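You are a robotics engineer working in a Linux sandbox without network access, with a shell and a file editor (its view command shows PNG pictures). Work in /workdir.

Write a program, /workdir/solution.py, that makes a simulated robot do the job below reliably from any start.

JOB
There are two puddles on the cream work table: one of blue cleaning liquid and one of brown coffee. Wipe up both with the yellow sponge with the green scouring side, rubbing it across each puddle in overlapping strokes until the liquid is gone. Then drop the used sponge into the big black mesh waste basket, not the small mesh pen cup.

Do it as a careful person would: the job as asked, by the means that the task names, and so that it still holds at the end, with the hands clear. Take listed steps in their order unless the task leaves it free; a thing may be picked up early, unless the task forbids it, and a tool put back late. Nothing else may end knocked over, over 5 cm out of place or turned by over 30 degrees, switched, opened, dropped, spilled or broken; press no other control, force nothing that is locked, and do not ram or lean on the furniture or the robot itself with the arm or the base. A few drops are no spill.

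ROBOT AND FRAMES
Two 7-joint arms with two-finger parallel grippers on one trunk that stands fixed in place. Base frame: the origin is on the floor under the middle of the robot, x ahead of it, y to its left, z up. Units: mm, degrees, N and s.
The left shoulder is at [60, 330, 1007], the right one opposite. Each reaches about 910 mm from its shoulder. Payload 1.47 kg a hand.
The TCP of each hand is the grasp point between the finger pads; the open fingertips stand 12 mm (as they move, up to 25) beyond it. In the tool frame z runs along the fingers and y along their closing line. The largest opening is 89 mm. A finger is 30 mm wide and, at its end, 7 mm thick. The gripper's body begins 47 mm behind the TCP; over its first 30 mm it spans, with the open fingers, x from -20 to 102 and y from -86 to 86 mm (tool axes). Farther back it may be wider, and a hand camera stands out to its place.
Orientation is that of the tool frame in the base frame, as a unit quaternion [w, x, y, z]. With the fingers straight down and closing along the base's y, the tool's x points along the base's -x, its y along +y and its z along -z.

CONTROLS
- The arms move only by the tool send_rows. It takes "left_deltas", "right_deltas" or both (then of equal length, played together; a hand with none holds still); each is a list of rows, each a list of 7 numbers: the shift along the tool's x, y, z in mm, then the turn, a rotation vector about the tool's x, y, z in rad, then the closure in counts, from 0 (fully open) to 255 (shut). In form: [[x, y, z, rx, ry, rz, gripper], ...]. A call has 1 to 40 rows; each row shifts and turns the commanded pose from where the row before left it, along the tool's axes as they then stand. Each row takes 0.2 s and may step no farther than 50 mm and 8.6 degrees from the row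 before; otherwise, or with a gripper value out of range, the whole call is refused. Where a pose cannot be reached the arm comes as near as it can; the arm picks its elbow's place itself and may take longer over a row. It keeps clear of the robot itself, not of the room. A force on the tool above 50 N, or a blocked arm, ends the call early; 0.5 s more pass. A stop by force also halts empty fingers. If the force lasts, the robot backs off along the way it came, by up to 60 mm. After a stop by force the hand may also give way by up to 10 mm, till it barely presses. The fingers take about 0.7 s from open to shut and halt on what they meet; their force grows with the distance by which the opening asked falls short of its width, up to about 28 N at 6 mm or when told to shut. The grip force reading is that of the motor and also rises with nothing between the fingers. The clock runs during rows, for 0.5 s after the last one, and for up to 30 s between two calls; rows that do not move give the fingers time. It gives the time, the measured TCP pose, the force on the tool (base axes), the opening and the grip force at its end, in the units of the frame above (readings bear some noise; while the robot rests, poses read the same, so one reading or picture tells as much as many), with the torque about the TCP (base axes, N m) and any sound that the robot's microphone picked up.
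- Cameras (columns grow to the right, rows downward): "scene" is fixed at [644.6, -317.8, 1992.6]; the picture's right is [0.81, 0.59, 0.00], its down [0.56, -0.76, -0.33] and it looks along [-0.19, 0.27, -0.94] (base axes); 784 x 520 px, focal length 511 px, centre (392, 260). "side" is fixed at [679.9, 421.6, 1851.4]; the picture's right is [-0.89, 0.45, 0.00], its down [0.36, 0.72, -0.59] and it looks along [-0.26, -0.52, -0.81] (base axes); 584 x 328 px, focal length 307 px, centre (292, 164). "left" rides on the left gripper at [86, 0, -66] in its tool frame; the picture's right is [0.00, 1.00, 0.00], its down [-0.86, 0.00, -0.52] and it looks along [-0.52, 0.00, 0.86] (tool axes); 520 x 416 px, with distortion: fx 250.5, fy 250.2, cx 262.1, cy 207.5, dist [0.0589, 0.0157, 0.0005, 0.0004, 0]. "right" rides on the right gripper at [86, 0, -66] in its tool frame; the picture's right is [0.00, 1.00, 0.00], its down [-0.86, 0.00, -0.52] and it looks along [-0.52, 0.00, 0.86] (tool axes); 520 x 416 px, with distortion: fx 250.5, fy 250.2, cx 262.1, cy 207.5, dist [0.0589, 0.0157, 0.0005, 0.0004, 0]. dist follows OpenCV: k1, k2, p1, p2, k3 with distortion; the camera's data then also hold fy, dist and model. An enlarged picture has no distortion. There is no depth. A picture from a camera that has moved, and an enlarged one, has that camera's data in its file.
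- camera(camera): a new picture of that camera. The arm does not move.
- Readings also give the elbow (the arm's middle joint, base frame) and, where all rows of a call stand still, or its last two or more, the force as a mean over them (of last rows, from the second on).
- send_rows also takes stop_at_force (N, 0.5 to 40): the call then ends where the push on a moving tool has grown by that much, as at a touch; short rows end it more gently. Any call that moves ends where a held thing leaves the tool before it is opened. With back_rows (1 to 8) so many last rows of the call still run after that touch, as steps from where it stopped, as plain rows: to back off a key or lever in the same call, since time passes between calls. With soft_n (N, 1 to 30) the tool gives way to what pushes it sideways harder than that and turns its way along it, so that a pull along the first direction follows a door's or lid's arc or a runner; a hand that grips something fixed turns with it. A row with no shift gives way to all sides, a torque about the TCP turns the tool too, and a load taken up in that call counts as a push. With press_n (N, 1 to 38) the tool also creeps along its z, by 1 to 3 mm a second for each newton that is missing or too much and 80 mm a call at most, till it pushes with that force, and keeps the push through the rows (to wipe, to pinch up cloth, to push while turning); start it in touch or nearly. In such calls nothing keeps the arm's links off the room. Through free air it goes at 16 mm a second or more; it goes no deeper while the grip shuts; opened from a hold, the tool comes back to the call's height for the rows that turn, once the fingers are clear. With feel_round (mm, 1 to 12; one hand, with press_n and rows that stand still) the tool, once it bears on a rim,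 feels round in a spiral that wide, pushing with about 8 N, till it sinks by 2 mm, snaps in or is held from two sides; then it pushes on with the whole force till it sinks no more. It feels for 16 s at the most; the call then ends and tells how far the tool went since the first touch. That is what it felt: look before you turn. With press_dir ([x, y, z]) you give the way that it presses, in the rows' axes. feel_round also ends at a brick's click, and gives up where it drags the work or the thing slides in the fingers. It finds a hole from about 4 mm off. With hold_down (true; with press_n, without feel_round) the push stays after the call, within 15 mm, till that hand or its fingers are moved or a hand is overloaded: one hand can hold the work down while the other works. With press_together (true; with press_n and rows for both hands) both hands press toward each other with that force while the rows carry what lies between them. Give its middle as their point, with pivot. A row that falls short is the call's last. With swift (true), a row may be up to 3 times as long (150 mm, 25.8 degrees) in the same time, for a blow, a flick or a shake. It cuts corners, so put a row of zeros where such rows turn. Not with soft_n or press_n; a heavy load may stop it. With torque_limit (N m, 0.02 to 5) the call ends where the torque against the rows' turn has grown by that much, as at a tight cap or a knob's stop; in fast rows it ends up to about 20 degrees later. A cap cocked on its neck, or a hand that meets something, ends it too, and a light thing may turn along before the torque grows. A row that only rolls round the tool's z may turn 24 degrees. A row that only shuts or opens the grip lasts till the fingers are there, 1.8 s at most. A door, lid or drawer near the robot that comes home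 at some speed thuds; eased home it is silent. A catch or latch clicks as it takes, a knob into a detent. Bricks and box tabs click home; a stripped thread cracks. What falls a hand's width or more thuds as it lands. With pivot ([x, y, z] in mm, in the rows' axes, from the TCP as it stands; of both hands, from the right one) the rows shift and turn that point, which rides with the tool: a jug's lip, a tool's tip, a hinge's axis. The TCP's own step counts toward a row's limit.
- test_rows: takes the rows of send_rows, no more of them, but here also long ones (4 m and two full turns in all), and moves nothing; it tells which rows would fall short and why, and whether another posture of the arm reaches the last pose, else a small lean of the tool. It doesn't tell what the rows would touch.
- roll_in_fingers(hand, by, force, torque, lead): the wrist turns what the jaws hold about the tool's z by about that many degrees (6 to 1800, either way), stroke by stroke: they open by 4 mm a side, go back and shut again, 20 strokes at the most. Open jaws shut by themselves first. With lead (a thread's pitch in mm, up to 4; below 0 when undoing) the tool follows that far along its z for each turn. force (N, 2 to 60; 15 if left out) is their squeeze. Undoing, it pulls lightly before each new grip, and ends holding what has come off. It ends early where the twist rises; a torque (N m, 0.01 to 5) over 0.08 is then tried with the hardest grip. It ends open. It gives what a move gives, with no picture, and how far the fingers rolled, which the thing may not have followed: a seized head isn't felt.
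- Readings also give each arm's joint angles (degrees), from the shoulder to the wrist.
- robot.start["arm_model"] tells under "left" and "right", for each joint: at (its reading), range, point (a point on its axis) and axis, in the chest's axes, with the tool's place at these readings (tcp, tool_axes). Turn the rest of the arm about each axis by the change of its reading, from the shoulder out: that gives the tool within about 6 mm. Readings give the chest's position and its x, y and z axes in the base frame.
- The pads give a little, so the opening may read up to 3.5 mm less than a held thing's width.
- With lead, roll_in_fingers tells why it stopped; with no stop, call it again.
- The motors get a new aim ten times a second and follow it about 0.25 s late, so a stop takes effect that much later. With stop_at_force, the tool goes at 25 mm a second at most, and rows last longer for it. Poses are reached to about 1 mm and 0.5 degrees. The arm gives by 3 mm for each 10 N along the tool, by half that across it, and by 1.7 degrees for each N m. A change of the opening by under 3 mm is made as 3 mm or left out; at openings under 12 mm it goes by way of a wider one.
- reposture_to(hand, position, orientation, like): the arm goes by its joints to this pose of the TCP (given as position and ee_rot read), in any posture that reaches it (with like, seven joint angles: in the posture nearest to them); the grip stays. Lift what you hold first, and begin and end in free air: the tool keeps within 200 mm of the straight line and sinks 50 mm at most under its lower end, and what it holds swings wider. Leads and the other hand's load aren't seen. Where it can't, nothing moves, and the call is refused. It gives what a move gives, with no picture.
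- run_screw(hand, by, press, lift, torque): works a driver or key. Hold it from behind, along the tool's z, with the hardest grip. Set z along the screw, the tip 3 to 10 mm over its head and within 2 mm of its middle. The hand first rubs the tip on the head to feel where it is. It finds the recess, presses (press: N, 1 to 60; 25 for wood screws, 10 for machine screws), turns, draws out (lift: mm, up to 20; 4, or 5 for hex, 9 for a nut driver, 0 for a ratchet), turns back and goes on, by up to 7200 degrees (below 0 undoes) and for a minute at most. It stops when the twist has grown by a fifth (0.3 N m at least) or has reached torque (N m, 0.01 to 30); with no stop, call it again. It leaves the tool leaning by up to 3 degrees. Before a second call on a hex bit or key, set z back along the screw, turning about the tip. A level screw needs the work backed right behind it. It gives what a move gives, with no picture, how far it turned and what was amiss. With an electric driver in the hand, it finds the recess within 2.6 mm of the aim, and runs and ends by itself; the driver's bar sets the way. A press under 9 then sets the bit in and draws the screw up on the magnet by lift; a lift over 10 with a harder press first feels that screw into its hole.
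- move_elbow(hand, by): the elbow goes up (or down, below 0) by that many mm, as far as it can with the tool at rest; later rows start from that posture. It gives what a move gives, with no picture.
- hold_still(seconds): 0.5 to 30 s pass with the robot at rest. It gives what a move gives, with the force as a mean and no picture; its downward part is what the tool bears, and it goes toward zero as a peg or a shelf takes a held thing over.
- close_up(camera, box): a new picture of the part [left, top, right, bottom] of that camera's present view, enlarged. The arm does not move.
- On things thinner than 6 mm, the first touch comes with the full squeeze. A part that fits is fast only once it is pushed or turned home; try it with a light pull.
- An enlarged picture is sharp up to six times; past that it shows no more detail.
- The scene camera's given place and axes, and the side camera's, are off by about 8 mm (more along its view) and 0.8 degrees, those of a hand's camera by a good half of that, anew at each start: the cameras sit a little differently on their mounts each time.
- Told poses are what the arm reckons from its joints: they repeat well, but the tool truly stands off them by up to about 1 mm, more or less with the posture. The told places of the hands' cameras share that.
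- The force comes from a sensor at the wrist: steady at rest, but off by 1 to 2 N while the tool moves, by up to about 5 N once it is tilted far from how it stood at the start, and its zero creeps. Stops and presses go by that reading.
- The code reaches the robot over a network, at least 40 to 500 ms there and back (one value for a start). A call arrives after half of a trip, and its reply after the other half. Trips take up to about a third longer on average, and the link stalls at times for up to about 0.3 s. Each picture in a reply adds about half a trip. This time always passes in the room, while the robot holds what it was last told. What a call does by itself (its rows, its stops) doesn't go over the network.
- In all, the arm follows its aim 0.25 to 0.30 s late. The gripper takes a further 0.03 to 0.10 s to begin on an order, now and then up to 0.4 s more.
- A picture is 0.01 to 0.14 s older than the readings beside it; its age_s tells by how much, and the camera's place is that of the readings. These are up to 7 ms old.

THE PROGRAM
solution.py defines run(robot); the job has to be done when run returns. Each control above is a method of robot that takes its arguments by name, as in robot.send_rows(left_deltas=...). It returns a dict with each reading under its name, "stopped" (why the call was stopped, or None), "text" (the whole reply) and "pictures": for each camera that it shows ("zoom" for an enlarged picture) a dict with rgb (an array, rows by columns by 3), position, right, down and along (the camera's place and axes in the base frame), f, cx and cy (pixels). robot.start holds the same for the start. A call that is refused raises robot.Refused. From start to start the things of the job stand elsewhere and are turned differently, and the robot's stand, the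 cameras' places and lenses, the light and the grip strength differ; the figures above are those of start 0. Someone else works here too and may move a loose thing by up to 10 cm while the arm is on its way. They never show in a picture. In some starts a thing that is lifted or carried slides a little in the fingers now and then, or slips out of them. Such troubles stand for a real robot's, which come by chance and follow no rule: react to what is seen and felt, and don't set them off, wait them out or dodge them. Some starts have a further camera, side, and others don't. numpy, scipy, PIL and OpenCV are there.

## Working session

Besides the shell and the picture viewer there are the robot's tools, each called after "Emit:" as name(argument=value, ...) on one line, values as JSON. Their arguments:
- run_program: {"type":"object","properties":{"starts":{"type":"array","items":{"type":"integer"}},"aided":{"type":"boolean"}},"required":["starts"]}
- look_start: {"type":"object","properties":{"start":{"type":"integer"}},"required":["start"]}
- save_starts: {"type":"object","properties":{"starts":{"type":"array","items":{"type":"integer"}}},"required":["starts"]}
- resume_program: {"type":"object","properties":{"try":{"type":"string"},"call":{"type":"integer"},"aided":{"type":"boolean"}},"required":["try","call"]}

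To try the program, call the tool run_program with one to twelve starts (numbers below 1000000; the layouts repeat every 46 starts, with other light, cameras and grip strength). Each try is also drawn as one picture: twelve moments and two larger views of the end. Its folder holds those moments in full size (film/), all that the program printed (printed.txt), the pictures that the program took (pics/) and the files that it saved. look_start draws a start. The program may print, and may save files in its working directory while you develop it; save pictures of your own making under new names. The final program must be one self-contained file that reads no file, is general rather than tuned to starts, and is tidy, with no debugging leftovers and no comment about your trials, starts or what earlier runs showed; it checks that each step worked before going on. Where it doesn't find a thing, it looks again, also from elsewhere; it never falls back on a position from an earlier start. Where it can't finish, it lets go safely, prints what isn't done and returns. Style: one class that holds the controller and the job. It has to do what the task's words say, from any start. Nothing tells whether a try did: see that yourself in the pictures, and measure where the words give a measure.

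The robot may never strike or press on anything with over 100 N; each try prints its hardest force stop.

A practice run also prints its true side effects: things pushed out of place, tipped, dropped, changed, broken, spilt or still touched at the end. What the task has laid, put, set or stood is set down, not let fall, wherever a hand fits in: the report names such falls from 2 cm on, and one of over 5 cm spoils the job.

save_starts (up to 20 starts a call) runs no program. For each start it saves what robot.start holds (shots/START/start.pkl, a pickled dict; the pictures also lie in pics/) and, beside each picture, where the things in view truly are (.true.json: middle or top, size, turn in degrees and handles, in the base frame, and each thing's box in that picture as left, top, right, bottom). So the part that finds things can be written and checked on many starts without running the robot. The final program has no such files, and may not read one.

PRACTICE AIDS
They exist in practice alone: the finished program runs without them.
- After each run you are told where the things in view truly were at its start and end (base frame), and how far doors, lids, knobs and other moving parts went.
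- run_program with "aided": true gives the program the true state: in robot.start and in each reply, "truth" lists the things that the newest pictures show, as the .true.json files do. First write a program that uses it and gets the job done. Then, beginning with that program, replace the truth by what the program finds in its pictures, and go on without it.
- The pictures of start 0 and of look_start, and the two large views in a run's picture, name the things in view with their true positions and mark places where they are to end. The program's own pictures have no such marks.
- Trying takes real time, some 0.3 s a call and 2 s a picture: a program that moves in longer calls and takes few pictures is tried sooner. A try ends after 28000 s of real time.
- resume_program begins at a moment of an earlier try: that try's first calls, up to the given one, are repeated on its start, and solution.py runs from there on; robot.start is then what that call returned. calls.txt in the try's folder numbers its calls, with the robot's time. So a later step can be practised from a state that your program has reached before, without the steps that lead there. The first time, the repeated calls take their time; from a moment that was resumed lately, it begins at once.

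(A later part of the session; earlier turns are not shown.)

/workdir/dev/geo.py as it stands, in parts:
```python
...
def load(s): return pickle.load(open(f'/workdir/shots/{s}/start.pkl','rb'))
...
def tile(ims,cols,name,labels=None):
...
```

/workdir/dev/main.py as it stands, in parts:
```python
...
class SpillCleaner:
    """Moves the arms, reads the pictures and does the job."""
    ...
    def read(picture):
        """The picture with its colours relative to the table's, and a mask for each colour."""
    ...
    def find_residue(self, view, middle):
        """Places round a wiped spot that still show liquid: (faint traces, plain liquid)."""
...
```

```bash
cd /workdir; ls runs; for r in $(ls runs | tail -2); do echo == $r; cut -c1-220 runs/$r/printed.txt; done
```

```text
002_start1
003_start1
004_start12
004_start6
== 004_start12
   0.0 find_table -> 848.0
   0.0 find_basket -> [ 570.5 -145.4]
  14.0 find_table -> 846.0
  14.0 find_basket -> [ 572.2 -154.1]
survey left lean 25.0 table 846.0 [array([624. ,  72.2]), array([743.9, 231.2])] basket [ 572.2 -154.1] {'scene': array([-5.7, -7.9]), 'right': array([5.3, 6.4]), 'side': array([ 7.2, -4. ])}
  16.8 set_opening(89.0) -> None | p[633.7, 269.8, 1188.9] F[-0.6, 0.2, -0.1] w88.8 g0.1 q[15, 2, -10, 87, 5, 67, -12]
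  16.8 find_basket -> [ 572.2 -152.6]
  16.8 find_sponge -> ([539.8 213.4], 133.0, 61.7)
  19.8 travel([531.4 208.4 986. ], -47.0) -> None | p[530.9, 209.2, 985.9] F[-0.8, 0.3, 0.0] w88.8 g0.0 q[20, -10, -10, 132, 21, 40, -51]
  19.8 find_sponge -> ([533.3 201.5], 132.8, 62.9)
  19.8 aim_error([533.3 201.5], 132.8) -> (3.3, 3.5, 0.0)
  24.0 feel_down(34.6, 4.0, 5.0) -> False | p[530.4, 204.7, 880.0] F[-0.6, 0.4, 0.3] w88.8 g0.0 q[22, 1, -10, 139, 36, 24, -66]
  26.8 feel_down(-2.8, 3.0, 2.0) -> True | p[530.8, 204.0, 864.3] F[0.0, 0.1, 0.5] w88.8 g0.2 q[22, 3, -9, 139, 40, 22, -69]
  27.7 find_sponge -> ([533.1 201.1], 133.4, 62.5)
  27.7 aim_error([533.1 201.1], 133.4) -> (0.2, 0.2, 0.6)
  29.5 set_opening(40.8) -> None | p[531.0, 204.2, 884.8] F[-1.5, 0.4, 4.5] w42.0 g8.2 q[22, 0, -10, 138, 36, 24, -65]
  30.6 take_sponge() -> None | p[530.4, 204.2, 929.3] F[-0.2, 0.0, 0.2] w41.2 g6.0 q[21, -5, -10, 137, 27, 31, -57]
  30.6 find_basket -> [ 572.1 -154.2]
   plan heading -6 bearing -24 n 13 clear 27 basket 28
  34.1 travel([542.4  80.3 932.1], -6.5) -> None | p[543.6, 79.9, 932.0] F[-0.4, -0.3, 0.0] w41.2 g6.3 q[24, 4, 5, 127, -22, 28, 40]
   in hand: area 22167 iou 0.973 g 6.3
  34.1 grip_is_sound() -> True
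  37.4 feel_down(31.6, 2.0, 4.0) -> True | p[541.6, 80.0, 889.7] F[-0.7, 0.1, 0.8] w41.2 g6.9 q[25, 8, 4, 130, -28, 21, 46]
   pressed [575.7, 76.8, 882.7] [2.7, -0.2, 6.1] gap 8.0
  49.5 rub(<(17, 2)>, 12.0) -> None | p[573.3, 76.7, 926.5] F[-0.3, 0.0, -0.1] w41.2 g7.3 q[24, 9, 4, 122, -21, 28, 38]
   plan heading -18 bearing -24 n 17 clear 13 basket 20
  50.7 travel([546.6  98.1 932.1], -18.5) -> None | p[547.3, 97.8, 932.6] F[-0.7, 0.2, 0.1] w41.2 g6.3 q[20, 2, 6, 130, -8, 24, 14]
   in hand: area 22193 iou 0.970 g 6.3
  50.7 grip_is_sound() -> True
  54.0 feel_down(31.6, 2.0, 4.0) -> True | p[546.6, 97.9, 889.8] F[-0.9, 0.1, 1.2] w41.2 g6.9 q[20, 7, 6, 133, -12, 16, 18]
   pressed [568.6, 90.9, 882.6] [2.7, -0.6, 5.8] gap 7.9
  70.4 rub(<(17, 2)>, 22.0) -> None | p[566.8, 91.7, 927.4] F[-0.6, 0.2, 0.3] w41.2 g6.1 q[20, 6, 6, 126, -9, 23, 15]
  72.3 travel([ 587.2  232.  1002.1], -24.6) -> None | p[587.0, 232.3, 1001.3] F[-0.3, 0.1, -0.3] w41.2 g6.3 q[10, -4, -1, 124, 11, 36, -23]
  72.3 find_residue -> (<(50, 2)>, <(24, 2)>)
   plan heading -11 bearing -11 n 11 clear 77 basket 171
  74.2 travel([669.5 215.  932.1], -10.7) -> None | p[670.5, 214.2, 932.9] F[-0.3, 0.1, 0.3] w41.2 g6.2 q[13, 16, -2, 112, 2, 27, -2]
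   in hand: area 21986 iou 0.965 g 6.2
  74.2 grip_is_sound() -> True
  77.4 feel_down(31.6, 2.0, 4.0) -> True | p[668.4, 215.3, 889.7] F[-0.9, 0.2, 0.7] w41.2 g6.8 q[13, 20, -2, 115, 2, 21, -2]
   pressed [756.1, 199.3, 882.0] [-3.7, 0.5, 5.8] gap 7.3
  85.9 rub(<(50, 2)>, 22.0) -> None | p[756.4, 199.4, 927.0] F[-0.4, -0.1, 0.0] w41.2 g6.2 q[12, 32, -2, 89, 1, 34, 0]
  88.0 travel([ 587.2  232.  1002.1], -24.6) -> None | p[586.6, 232.7, 1002.2] F[-0.7, 0.0, -0.2] w41.2 g6.2 q[5, -4, 3, 125, 12, 36, -25]
  88.0 find_residue -> (<(5294, 2)>, [])
   plan heading -18 bearing -24 n 49 clear -27 basket 11
  90.3 travel([484.  144.3 932.1], -18.3) -> None | p[484.3, 144.5, 933.9] F[-0.3, 0.1, -0.5] w41.2 g6.4 q[8, -13, 17, 146, 2, 22, 5]
   in hand: area 22429 iou 0.972 g 6.4
  90.3 grip_is_sound() -> True
  93.6 feel_down(31.6, 2.0, 4.0) -> True | p[483.6, 143.6, 889.4] F[-0.5, -0.1, 1.2] w41.2 g7.3 q[6, -7, 18, 148, -3, 13, 9]
   pressed [509.2, 136.8, 881.0] [2.7, -0.4, 6.1] gap 6.3
 194.7 rub(<(5294, 2)>, 22.0) -> None | p[506.0, 138.0, 926.4] F[-0.5, 0.3, 0.0] w41.2 g6.9 q[24, -7, 0, 142, -6, 21, 10]
 196.4 travel([ 587.2  232.  1002.1], -24.6) -> None | p[587.1, 231.8, 1002.2] F[-0.6, 0.2, 0.0] w41.2 g6.5 q[21, -4, -12, 124, 10, 36, -22]
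 196.4 find_residue -> (<(2617, 2)>, [])
   plan heading -14 bearing -26 n 39 clear -27 basket 10
 198.8 travel([479.7 107.9 932.1], -14.0) -> None | p[479.6, 107.9, 931.9] F[-0.2, 0.0, 0.1] w41.2 g6.4 q[22, -10, 7, 143, -13, 23, 26]
   in hand: area 22386 iou 0.962 g 6.4
 198.8 grip_is_sound() -> True
 202.1 feel_down(31.6, 2.0, 4.0) -> True | p[480.2, 107.9, 889.2] F[-0.7, 0.3, 0.7] w41.6 g6.9 q[19, -4, 8, 145, -20, 16, 32]
   pressed [730.7, 43.9, 881.0] [-3.0, 1.0, 4.9] gap 6.3
 286.5 rub(<(2617, 2)>, 22.0) -> None | p[730.9, 45.1, 926.4] F[-0.4, 1.1, -0.5] w41.2 g6.5 q[16, 37, 10, 81, -16, 38, 19]
 289.0 travel([ 587.2  232.  1002.1], -24.6) -> None | p[587.1, 231.2, 1003.8] F[0.0, -0.3, -0.4] w41.2 g6.5 q[-6, -4, 15, 124, 13, 36, -25]
 289.0 find_residue -> ([], [])
 289.0 find_basket -> [ 560.2 -166.1]
   plan heading -8 bearing -8 n 11 clear 50 basket 206
 292.3 travel([669.3 242.3 932.1], -8.1) -> None | p[669.8, 242.9, 931.7] F[-0.3, -0.1, -0.1] w41.2 g6.8 q[-3, 15, 11, 113, -7, 27, 5]
   in hand: area 23297 iou 0.956 g 6.8
 292.3 grip_is_sound() -> True
 295.6 feel_down(31.6, 2.0, 4.0) -> True | p[669.0, 242.2, 888.8] F[-0.8, 0.3, 0.5] w41.6 g7.0 q[-2, 19, 10, 116, -8, 21, 5]
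   pressed [758.9, 229.6, 879.9] [-3.8, 0.8, 6.0] gap 5.2
 304.2 rub(<(22, 2)>, 12.0) -> None | p[759.2, 229.6, 927.2] F[-0.4, 0.1, -0.5] w41.2 g6.4 q[1, 32, 9, 89, -8, 34, 5]
   plan heading -8 bearing -8 n 15 clear 42 basket 199
 306.0 travel([669.3 242.3 932.1], -8.1) -> None | p[668.6, 242.6, 932.8] F[-0.9, 0.4, -0.6] w41.2 g6.6 q[-2, 15, 10, 114, -5, 26, 4]
   in hand: area 23079 iou 0.958 g 6.6
 306.0 grip_is_sound() -> True
 309.6 feel_down(31.6, 2.0, 4.0) -> True | p[669.8, 242.1, 887.5] F[-1.0, 0.1, 0.9] w41.6 g7.6 q[-1, 20, 9, 116, -7, 20, 6]
   pressed [768.5, 228.1, 879.5] [-3.7, 0.8, 5.8] gap 4.8
 323.1 rub(<(22, 2)>, 22.0) -> None | p[768.9, 228.6, 927.5] F[-0.5, 0.3, -0.4] w41.2 g6.9 q[2, 34, 7, 86, -7, 36, 4]
 325.2 travel([ 585.6  254.2 1002.1], -8.3) -> None | p[584.7, 253.7, 1001.9] F[-0.6, 0.4, -0.7] w41.2 g6.4 q[-1, -6, 9, 127, 1, 34, -1]
 325.2 find_residue -> (<(605, 2)>, [])
   plan heading -15 bearing -15 n 21 clear 33 basket 129
 327.0 travel([582.4 208.3 932.1], -14.8) -> None | p[583.4, 208.4, 933.1] F[-0.2, 0.1, -0.1] w41.2 g6.5 q[2, 1, 11, 131, 2, 23, -3]
   in hand: area 23279 iou 0.959 g 6.5
 327.0 grip_is_sound() -> True
 330.4 feel_down(31.6, 2.0, 4.0) -> True | p[582.0, 208.2, 887.6] F[-0.8, 0.3, 1.0] w41.6 g7.8 q[2, 6, 11, 134, -1, 15, -2]
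   pressed [605.9, 202.3, 878.6] [3.0, -0.7, 6.4] gap 3.9
 365.7 rub(<(605, 2)>, 22.0) -> None | p[602.7, 202.6, 926.7] F[-0.8, 0.2, -0.7] w41.2 g6.9 q[5, 6, 8, 127, 0, 22, -2]
 367.4 travel([ 585.6  254.2 1002.1], -8.3) -> None | p[586.2, 254.7, 1003.0] F[-0.4, -0.1, -0.5] w41.2 g6.6 q[2, -5, 6, 126, 1, 34, -1]
 367.4 find_residue -> ([], [])
 367.4 find_basket -> [ 560.2 -166.1]
 367.4 drop_pose() -> ([ 549.6 -155.6 1227.1], -44.8, 35)
 370.4 travel([661.  187.6 987.1], -13.4) -> None | p[661.2, 186.9, 985.9] F[-0.7, 0.0, -0.3] w41.2 g6.5 q[6, 12, 8, 109, -4, 35, 2]
   in hand: area 23339 iou 0.942 g 6.5
 370.4 grip_is_sound() -> True
 376.7 find_basket -> [ 561.8 -165.2]
   SOUND ['heard: thud']
 379.2 set_opening(89.0) -> None | p[549.4, -154.9, 1227.4] F[-0.9, 0.5, 0.1] w88.8 g0.1 q[30, 23, 22, 60, -12, 64, 5]
 381.6 shows_sponge_in_basket({..}) -> True
 384.3 discard() -> None | p[661.2, 186.8, 1227.2] F[-0.4, -0.1, 0.1] w88.8 g0.0 q[8, 14, 7, 65, -2, 76, 1]
Done.
== 004_start6
   0.0 find_table -> 840.0
   0.0 find_basket -> [ 639.7 -298.1]
  14.8 find_table -> 849.0
  14.8 find_basket -> [ 641.6 -291.4]
survey left lean 30.0 table 849.0 [array([671.7, -26.1]), array([792. , 132.4])] basket [ 641.6 -291.4] {'scene': array([-4.3,  4.8]), 'right': array([ 8.1, -3.7]), 'side': array([-3.5, -0.3])}
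  17.1 set_opening(89.0) -> None | p[679.4, 175.1, 1180.9] F[-0.1, 0.1, 0.2] w88.8 g0.1 q[16, 11, -4, 80, 7, 59, -13]
  17.1 find_basket -> [ 641.6 -291.4]
  17.1 find_sponge -> ([561.  121.2], 43.4, 58.6)
  22.0 travel([553.9 123.3 989. ], 43.4) -> None | p[552.7, 124.5, 990.2] F[0.1, 0.0, 0.3] w88.8 g0.1 q[32, 6, 1, 111, -34, 60, 93]
  22.0 find_sponge -> ([550.1 122.7], 43.4, 62.5)
  22.0 aim_error([550.1 122.7], 43.4) -> (7.1, 0.5, 0.1)
  27.0 feel_down(34.9, 4.0, 5.0) -> False | p[547.1, 119.5, 883.3] F[-0.2, 0.5, 0.6] w88.8 g0.1 q[32, 14, 1, 118, -41, 48, 104]
  30.3 feel_down(-2.1, 3.0, 2.0) -> True | p[547.3, 118.8, 865.2] F[0.0, 0.0, 0.6] w88.8 g0.0 q[32, 16, 0, 119, -42, 46, 106]
  31.4 find_sponge -> None
  33.4 find_basket -> [ 641.7 -292.5]
  33.4 find_sponge -> None
  33.4 find_sponge -> ([547.4 126.9], 42.1, 55.6)
  36.6 travel([552.6 120.6 987.3], 42.1) -> None | p[553.6, 120.0, 987.9] F[-0.2, 0.3, 0.2] w88.8 g0.0 q[32, 6, 2, 111, -35, 59, 93]
  36.6 find_sponge -> ([550.  122.6], 44.1, 63.4)
  36.6 aim_error([550.  122.6], 44.1) -> (5.0, 4.3, 1.6)
  41.7 feel_down(34.9, 4.0, 5.0) -> False | p[546.7, 120.7, 881.9] F[0.1, 0.0, 0.4] w88.8 g0.1 q[32, 14, 1, 118, -42, 48, 105]
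  41.7 find_sponge -> None
  43.7 find_basket -> [ 641.7 -292.5]
  43.7 find_sponge -> None
  43.7 find_sponge -> ([547.4 126.9], 42.1, 55.6)
  47.1 travel([552.6 120.6 987.3], 42.1) -> None | p[552.9, 120.5, 987.6] F[0.1, 0.1, 0.5] w88.8 g0.0 q[31, 6, 2, 111, -34, 60, 93]
  47.1 find_sponge -> ([549.7 122.7], 43.6, 63.4)
  47.1 aim_error([549.7 122.7], 43.6) -> (4.9, 3.8, 1.2)
  52.1 feel_down(34.9, 4.0, 5.0) -> False | p[547.3, 120.4, 881.3] F[0.2, 0.2, 0.6] w88.8 g0.0 q[31, 14, 1, 118, -41, 48, 105]
  52.1 find_sponge -> None
  54.1 find_basket -> [ 641.7 -292.5]
  54.1 find_sponge -> None
  54.1 find_sponge -> ([547.4 126.9], 42.2, 55.6)
  57.3 travel([552.6 120.5 987.3], 42.2) -> None | p[553.3, 120.9, 987.2] F[0.1, 0.5, 0.7] w88.8 g0.0 q[31, 6, 3, 111, -35, 59, 93]
  57.3 find_sponge -> ([550.  122.7], 44.0, 63.4)
  57.3 aim_error([550.  122.7], 44.0) -> (5.3, 3.6, 1.9)
  62.3 feel_down(34.9, 4.0, 5.0) -> False | p[546.5, 120.8, 881.3] F[0.0, 0.3, 0.6] w88.8 g0.0 q[31, 14, 2, 118, -41, 48, 105]
  62.3 find_sponge -> None
  64.3 find_basket -> [ 641.8 -292.5]
  64.3 find_sponge -> None
  64.3 find_sponge -> ([547.6 126.7], 42.1, 55.1)
  67.4 travel([552.8 120.4 987.3], 42.1) -> None | p[553.2, 120.3, 987.4] F[0.1, 0.2, 0.6] w88.8 g0.0 q[31, 7, 3, 111, -34, 60, 93]
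  67.4 find_sponge -> ([549.9 122.5], 44.3, 63.2)
  67.4 aim_error([549.9 122.5], 44.3) -> (5.0, 3.8, 2.0)
  72.8 feel_down(34.9, 4.0, 5.0) -> False | p[547.0, 119.3, 881.2] F[0.2, 0.3, 0.8] w88.8 g0.0 q[31, 14, 2, 118, -42, 49, 105]
  72.8 find_sponge -> None
  74.8 find_basket -> [ 641.8 -292.5]
  74.8 find_sponge -> None
  74.8 find_sponge -> ([547.5 126.8], 42.7, 54.6)
  77.8 travel([552.7 120.4 987.3], 42.7) -> None | p[553.5, 120.7, 987.8] F[0.1, 0.7, 0.7] w88.8 g0.0 q[30, 7, 3, 111, -34, 60, 94]
  77.8 find_sponge -> ([550.1 122.8], 44.1, 63.3)
  77.8 aim_error([550.1 122.8], 44.1) -> (5.1, 3.8, 1.1)
  82.9 feel_down(34.9, 4.0, 5.0) -> False | p[547.4, 119.7, 881.0] F[0.4, 0.1, 0.8] w88.8 g0.0 q[31, 14, 2, 118, -42, 48, 105]
  82.9 find_sponge -> None
  85.0 find_basket -> [ 641.8 -292.5]
  85.0 find_sponge -> None
  85.0 find_sponge -> ([547.4 127. ], 42.7, 55.1)
  88.1 travel([552.6 120.6 987.3], 42.7) -> None | p[552.6, 120.9, 987.8] F[0.1, 0.2, 0.4] w88.8 g0.0 q[30, 6, 4, 111, -35, 60, 94]
  88.1 find_sponge -> ([550.  122.5], 44.2, 63.0)
  88.1 aim_error([550.  122.5], 44.2) -> (4.8, 2.9, 1.2)
  93.2 feel_down(34.9, 4.0, 5.0) -> False | p[546.9, 119.0, 881.5] F[0.2, 0.2, 0.9] w88.8 g0.1 q[30, 14, 3, 118, -42, 49, 106]
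  93.2 find_sponge -> ([550.4 122.1], 44.1, 63.5)
  93.2 aim_error([550.4 122.1], 44.1) -> (0.7, 0.3, 0.0)
  95.5 set_opening(40.8) -> None | p[547.4, 117.6, 885.2] F[-0.7, -0.5, 5.4] w40.8 g7.7 q[31, 14, 3, 118, -42, 48, 106]
  97.3 take_sponge() -> None | p[547.1, 118.8, 928.4] F[0.4, 0.3, 0.6] w40.4 g6.3 q[30, 10, 3, 115, -38, 55, 101]
  97.3 find_basket -> [ 640.5 -292.5]
   plan heading -6 bearing -30 n 13 clear 31 basket 63
 102.5 travel([589.7 -18.3 932.3], -6.3) -> None | p[589.9, -18.6, 932.6] F[-0.1, 0.3, 0.4] w40.8 g6.3 q[26, 19, 11, 108, -36, 31, 57]
   in hand: area 23328 iou 0.977 g 6.3
 102.5 grip_is_sound() -> True
 106.7 feel_down(31.9, 2.0, 4.0) -> True | p[589.6, -17.9, 889.5] F[-0.5, 0.5, 2.0] w40.4 g7.3 q[27, 22, 8, 110, -41, 26, 62]
   pressed [622.5, -21.1, 884.3] [2.6, 0.0, 5.6] gap 9.1
 119.4 rub(<(17, 2)>, 12.0) -> None | p[621.1, -21.1, 927.5] F[-0.4, 0.3, 0.4] w40.4 g6.7 q[27, 24, 8, 102, -33, 32, 53]
   plan heading -72 bearing -30 n 15 clear 34 basket 46
 122.5 travel([643.7  56.6 932.3], -72.3) -> None | p[643.5, 56.3, 933.3] F[0.0, 0.3, 0.4] w41.2 g6.1 q[-24, 34, 51, 100, -3, 39, -52]
   in hand: area 23488 iou 0.960 g 6.1
 122.5 grip_is_sound() -> True
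 126.4 feel_down(31.9, 2.0, 4.0) -> True | p[644.3, 56.8, 890.5] F[-0.2, 0.5, 1.2] w41.2 g6.6 q[-22, 38, 49, 102, -5, 33, -53]
   pressed [683.3, -63.1, 883.7] [-1.6, 3.6, 6.1] gap 8.5
 143.2 rub(<(17, 2)>, 22.0) -> None | p[681.9, -64.2, 928.3] F[-0.5, 0.8, 0.0] w40.4 g6.3 q[2, 47, 39, 74, -8, 44, -42]
 145.7 travel([ 650.7  136.5 1002.3], -30.2) -> None | p[651.0, 136.8, 1001.6] F[-0.2, 0.3, 0.5] w40.4 g6.5 q[-14, 11, 32, 111, 2, 30, -16]
 145.7 find_residue -> (<(44, 2)>, <(15, 2)>)
   plan heading -17 bearing -17 n 17 clear 31 basket 177
 148.1 travel([586.7 133.6 932.3], -17.3) -> None | p[586.9, 133.3, 934.0] F[-0.1, 0.6, 0.8] w40.4 g6.5 q[-6, 5, 27, 130, -11, 16, 12]
   in hand: area 22784 iou 0.958 g 6.5
 148.1 grip_is_sound() -> True
 152.1 feel_down(31.9, 2.0, 4.0) -> True | p[587.0, 133.6, 889.8] F[-0.1, 0.3, 2.1] w40.4 g7.0 q[-3, 11, 22, 131, -22, 10, 21]
   pressed [608.9, 127.5, 883.2] [2.9, -0.6, 6.2] gap 8.0
 182.0 rub(<(44, 2)>, 22.0) -> None | p[606.4, 127.2, 927.3] F[-0.2, 0.5, 0.4] w40.4 g6.3 q[4, 9, 16, 126, -13, 16, 13]
 183.5 travel([ 650.7  136.5 1002.3], -30.2) -> None | p[650.6, 136.0, 1002.6] F[-0.2, 0.3, -0.1] w40.4 g6.4 q[-5, 10, 23, 111, 5, 30, -17]
 183.5 find_residue -> ([[625.7  83.9]], [])
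 183.5 find_basket -> [ 641.8 -292.5]
   plan heading -15 bearing -15 n 11 clear 40 basket 253
 188.0 travel([719.8 153.3 932.3], -15.1) -> None | p[720.3, 153.3, 933.3] F[-0.2, 0.3, 0.1] w40.4 g6.1 q[5, 26, 11, 101, -10, 24, 6]
   in hand: area 22743 iou 0.946 g 6.1
 188.0 grip_is_sound() -> True
 191.9 feel_down(31.9, 2.0, 4.0) -> True | p[720.7, 153.7, 889.7] F[-0.2, 0.5, 1.8] w40.4 g6.4 q[6, 30, 10, 103, -11, 18, 7]
   pressed [805.7, 129.3, 883.7] [-2.9, 1.2, 5.8] gap 8.5
 200.9 rub(<(21, 2)>, 12.0) -> None | p[806.2, 130.1, 927.8] F[-0.1, 0.7, 0.2] w40.4 g6.2 q[9, 44, 9, 71, -10, 35, 5]
   plan heading -15 bearing -15 n 15 clear 34 basket 247
 202.6 travel([719.8 153.3 932.3], -15.1) -> None | p[719.7, 153.4, 933.1] F[-0.1, 0.2, 0.5] w40.4 g6.5 q[6, 26, 10, 101, -9, 24, 6]
   in hand: area 22840 iou 0.945 g 6.5
 202.6 grip_is_sound() -> True
 206.7 feel_down(31.9, 2.0, 4.0) -> True | p[720.0, 152.9, 890.0] F[-0.5, 0.5, 1.8] w40.4 g6.9 q[7, 29, 8, 103, -10, 18, 7]
   pressed [817.2, 127.1, 883.7] [-3.1, 1.4, 5.9] gap 8.5
 220.8 rub(<(21, 2)>, 22.0) -> None | p[816.5, 127.1, 927.9] F[-0.2, 0.3, 0.4] w40.4 g6.4 q[10, 47, 8, 67, -8, 37, 4]
 223.3 travel([ 637.5  174.1 1002.3], -15.1) -> None | p[638.2, 174.2, 1002.8] F[-0.3, -0.1, 0.6] w40.4 g6.7 q[4, 5, 11, 117, -2, 28, 1]
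 223.3 find_residue -> ([], [])
 223.3 find_basket -> [ 641.8 -292.5]
 223.3 drop_pose() -> ([ 631.5 -281.5 1227.3], -46.9, 70)
 227.5 travel([702.   74.5 987.3], -21.7) -> None | p[702.2, 74.5, 987.5] F[-0.5, 0.4, 0.1] w40.4 g6.2 q[11, 24, 12, 95, -9, 32, 6]
   in hand: area 22214 iou 0.912 g 6.2
 227.5 grip_is_sound() -> True
 234.4 find_basket -> [ 643.2 -295.2]
   SOUND ['heard: thud']
 237.8 set_opening(89.0) -> None | p[630.6, -281.6, 1226.7] F[-0.3, 0.5, 0.9] w88.4 g0.0 q[48, 41, -1, 55, 2, 15, -2]
 240.0 shows_sponge_in_basket({..}) -> True
 243.0 discard() -> None | p[702.9, 74.0, 1227.4] F[-0.8, 0.7, 1.0] w88.4 g0.1 q[26, 31, -10, 42, 6, 77, -2]
Done.
```

```bash
cd /workdir/dev; cat > resview.py <<'E'
import sys,glob,pickle,types,os
from geo import *
import main
ims=[];lab=[]
for pat in sys.argv[1:]:
  for f in sorted(glob.glob(f'/workdir/runs/{pat}')):
    pic,mid,table,centre,room=pickle.load(open(f,'rb'))[:5]
    j=main.SpillCleaner(types.SimpleNamespace(start=load(0)));j.table=table;j.centre=centre;j.room=room.astype(np.float32)
    v=j.read(pic);r=j.find_residue(v,mid)
    st,us,col=j.last_strength
    a=np.clip((col-0.55)*400,0,255).astype(np.uint8)[::-1,::-1]
    b=cv2.applyColorMap(np.clip(st*800,0,255).astype(np.uint8),cv2.COLORMAP_JET)[:,:,::-1]*us[...,None].astype(np.uint8)
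    ims.append(np.hstack([a,b[::-1,::-1]]));lab.append(f.split('start')[1][:-4]+f' {len(r[0])}')
tile(ims,3,'/workdir/view/a.png',lab)
E
python3 resview.py '004_*/res*.pkl'; ls ../runs/004_start6/pics | grep left.png | head -8 | tr '\n' ' '; python3 - <<'E'
import sys;sys.path.insert(0,'/workdir/dev')
from geo import *
import glob
fs=sorted(glob.glob('/workdir/runs/004_start6/pics/*_left.png'))[1:5]+sorted(glob.glob('/workdir/runs/004_start6/pics/*_right.png'))[1:2]+['/workdir/runs/004_start6/room.png']
tile([cv2.imread(f)[:,:,::-1] for f in fs],3,'/workdir/view/b.png')
E
```

```text
000_left.png 006_left.png 008_left.png 014_left.png 022_left.png 028_left.png 033_left.png 039_left.png 
```

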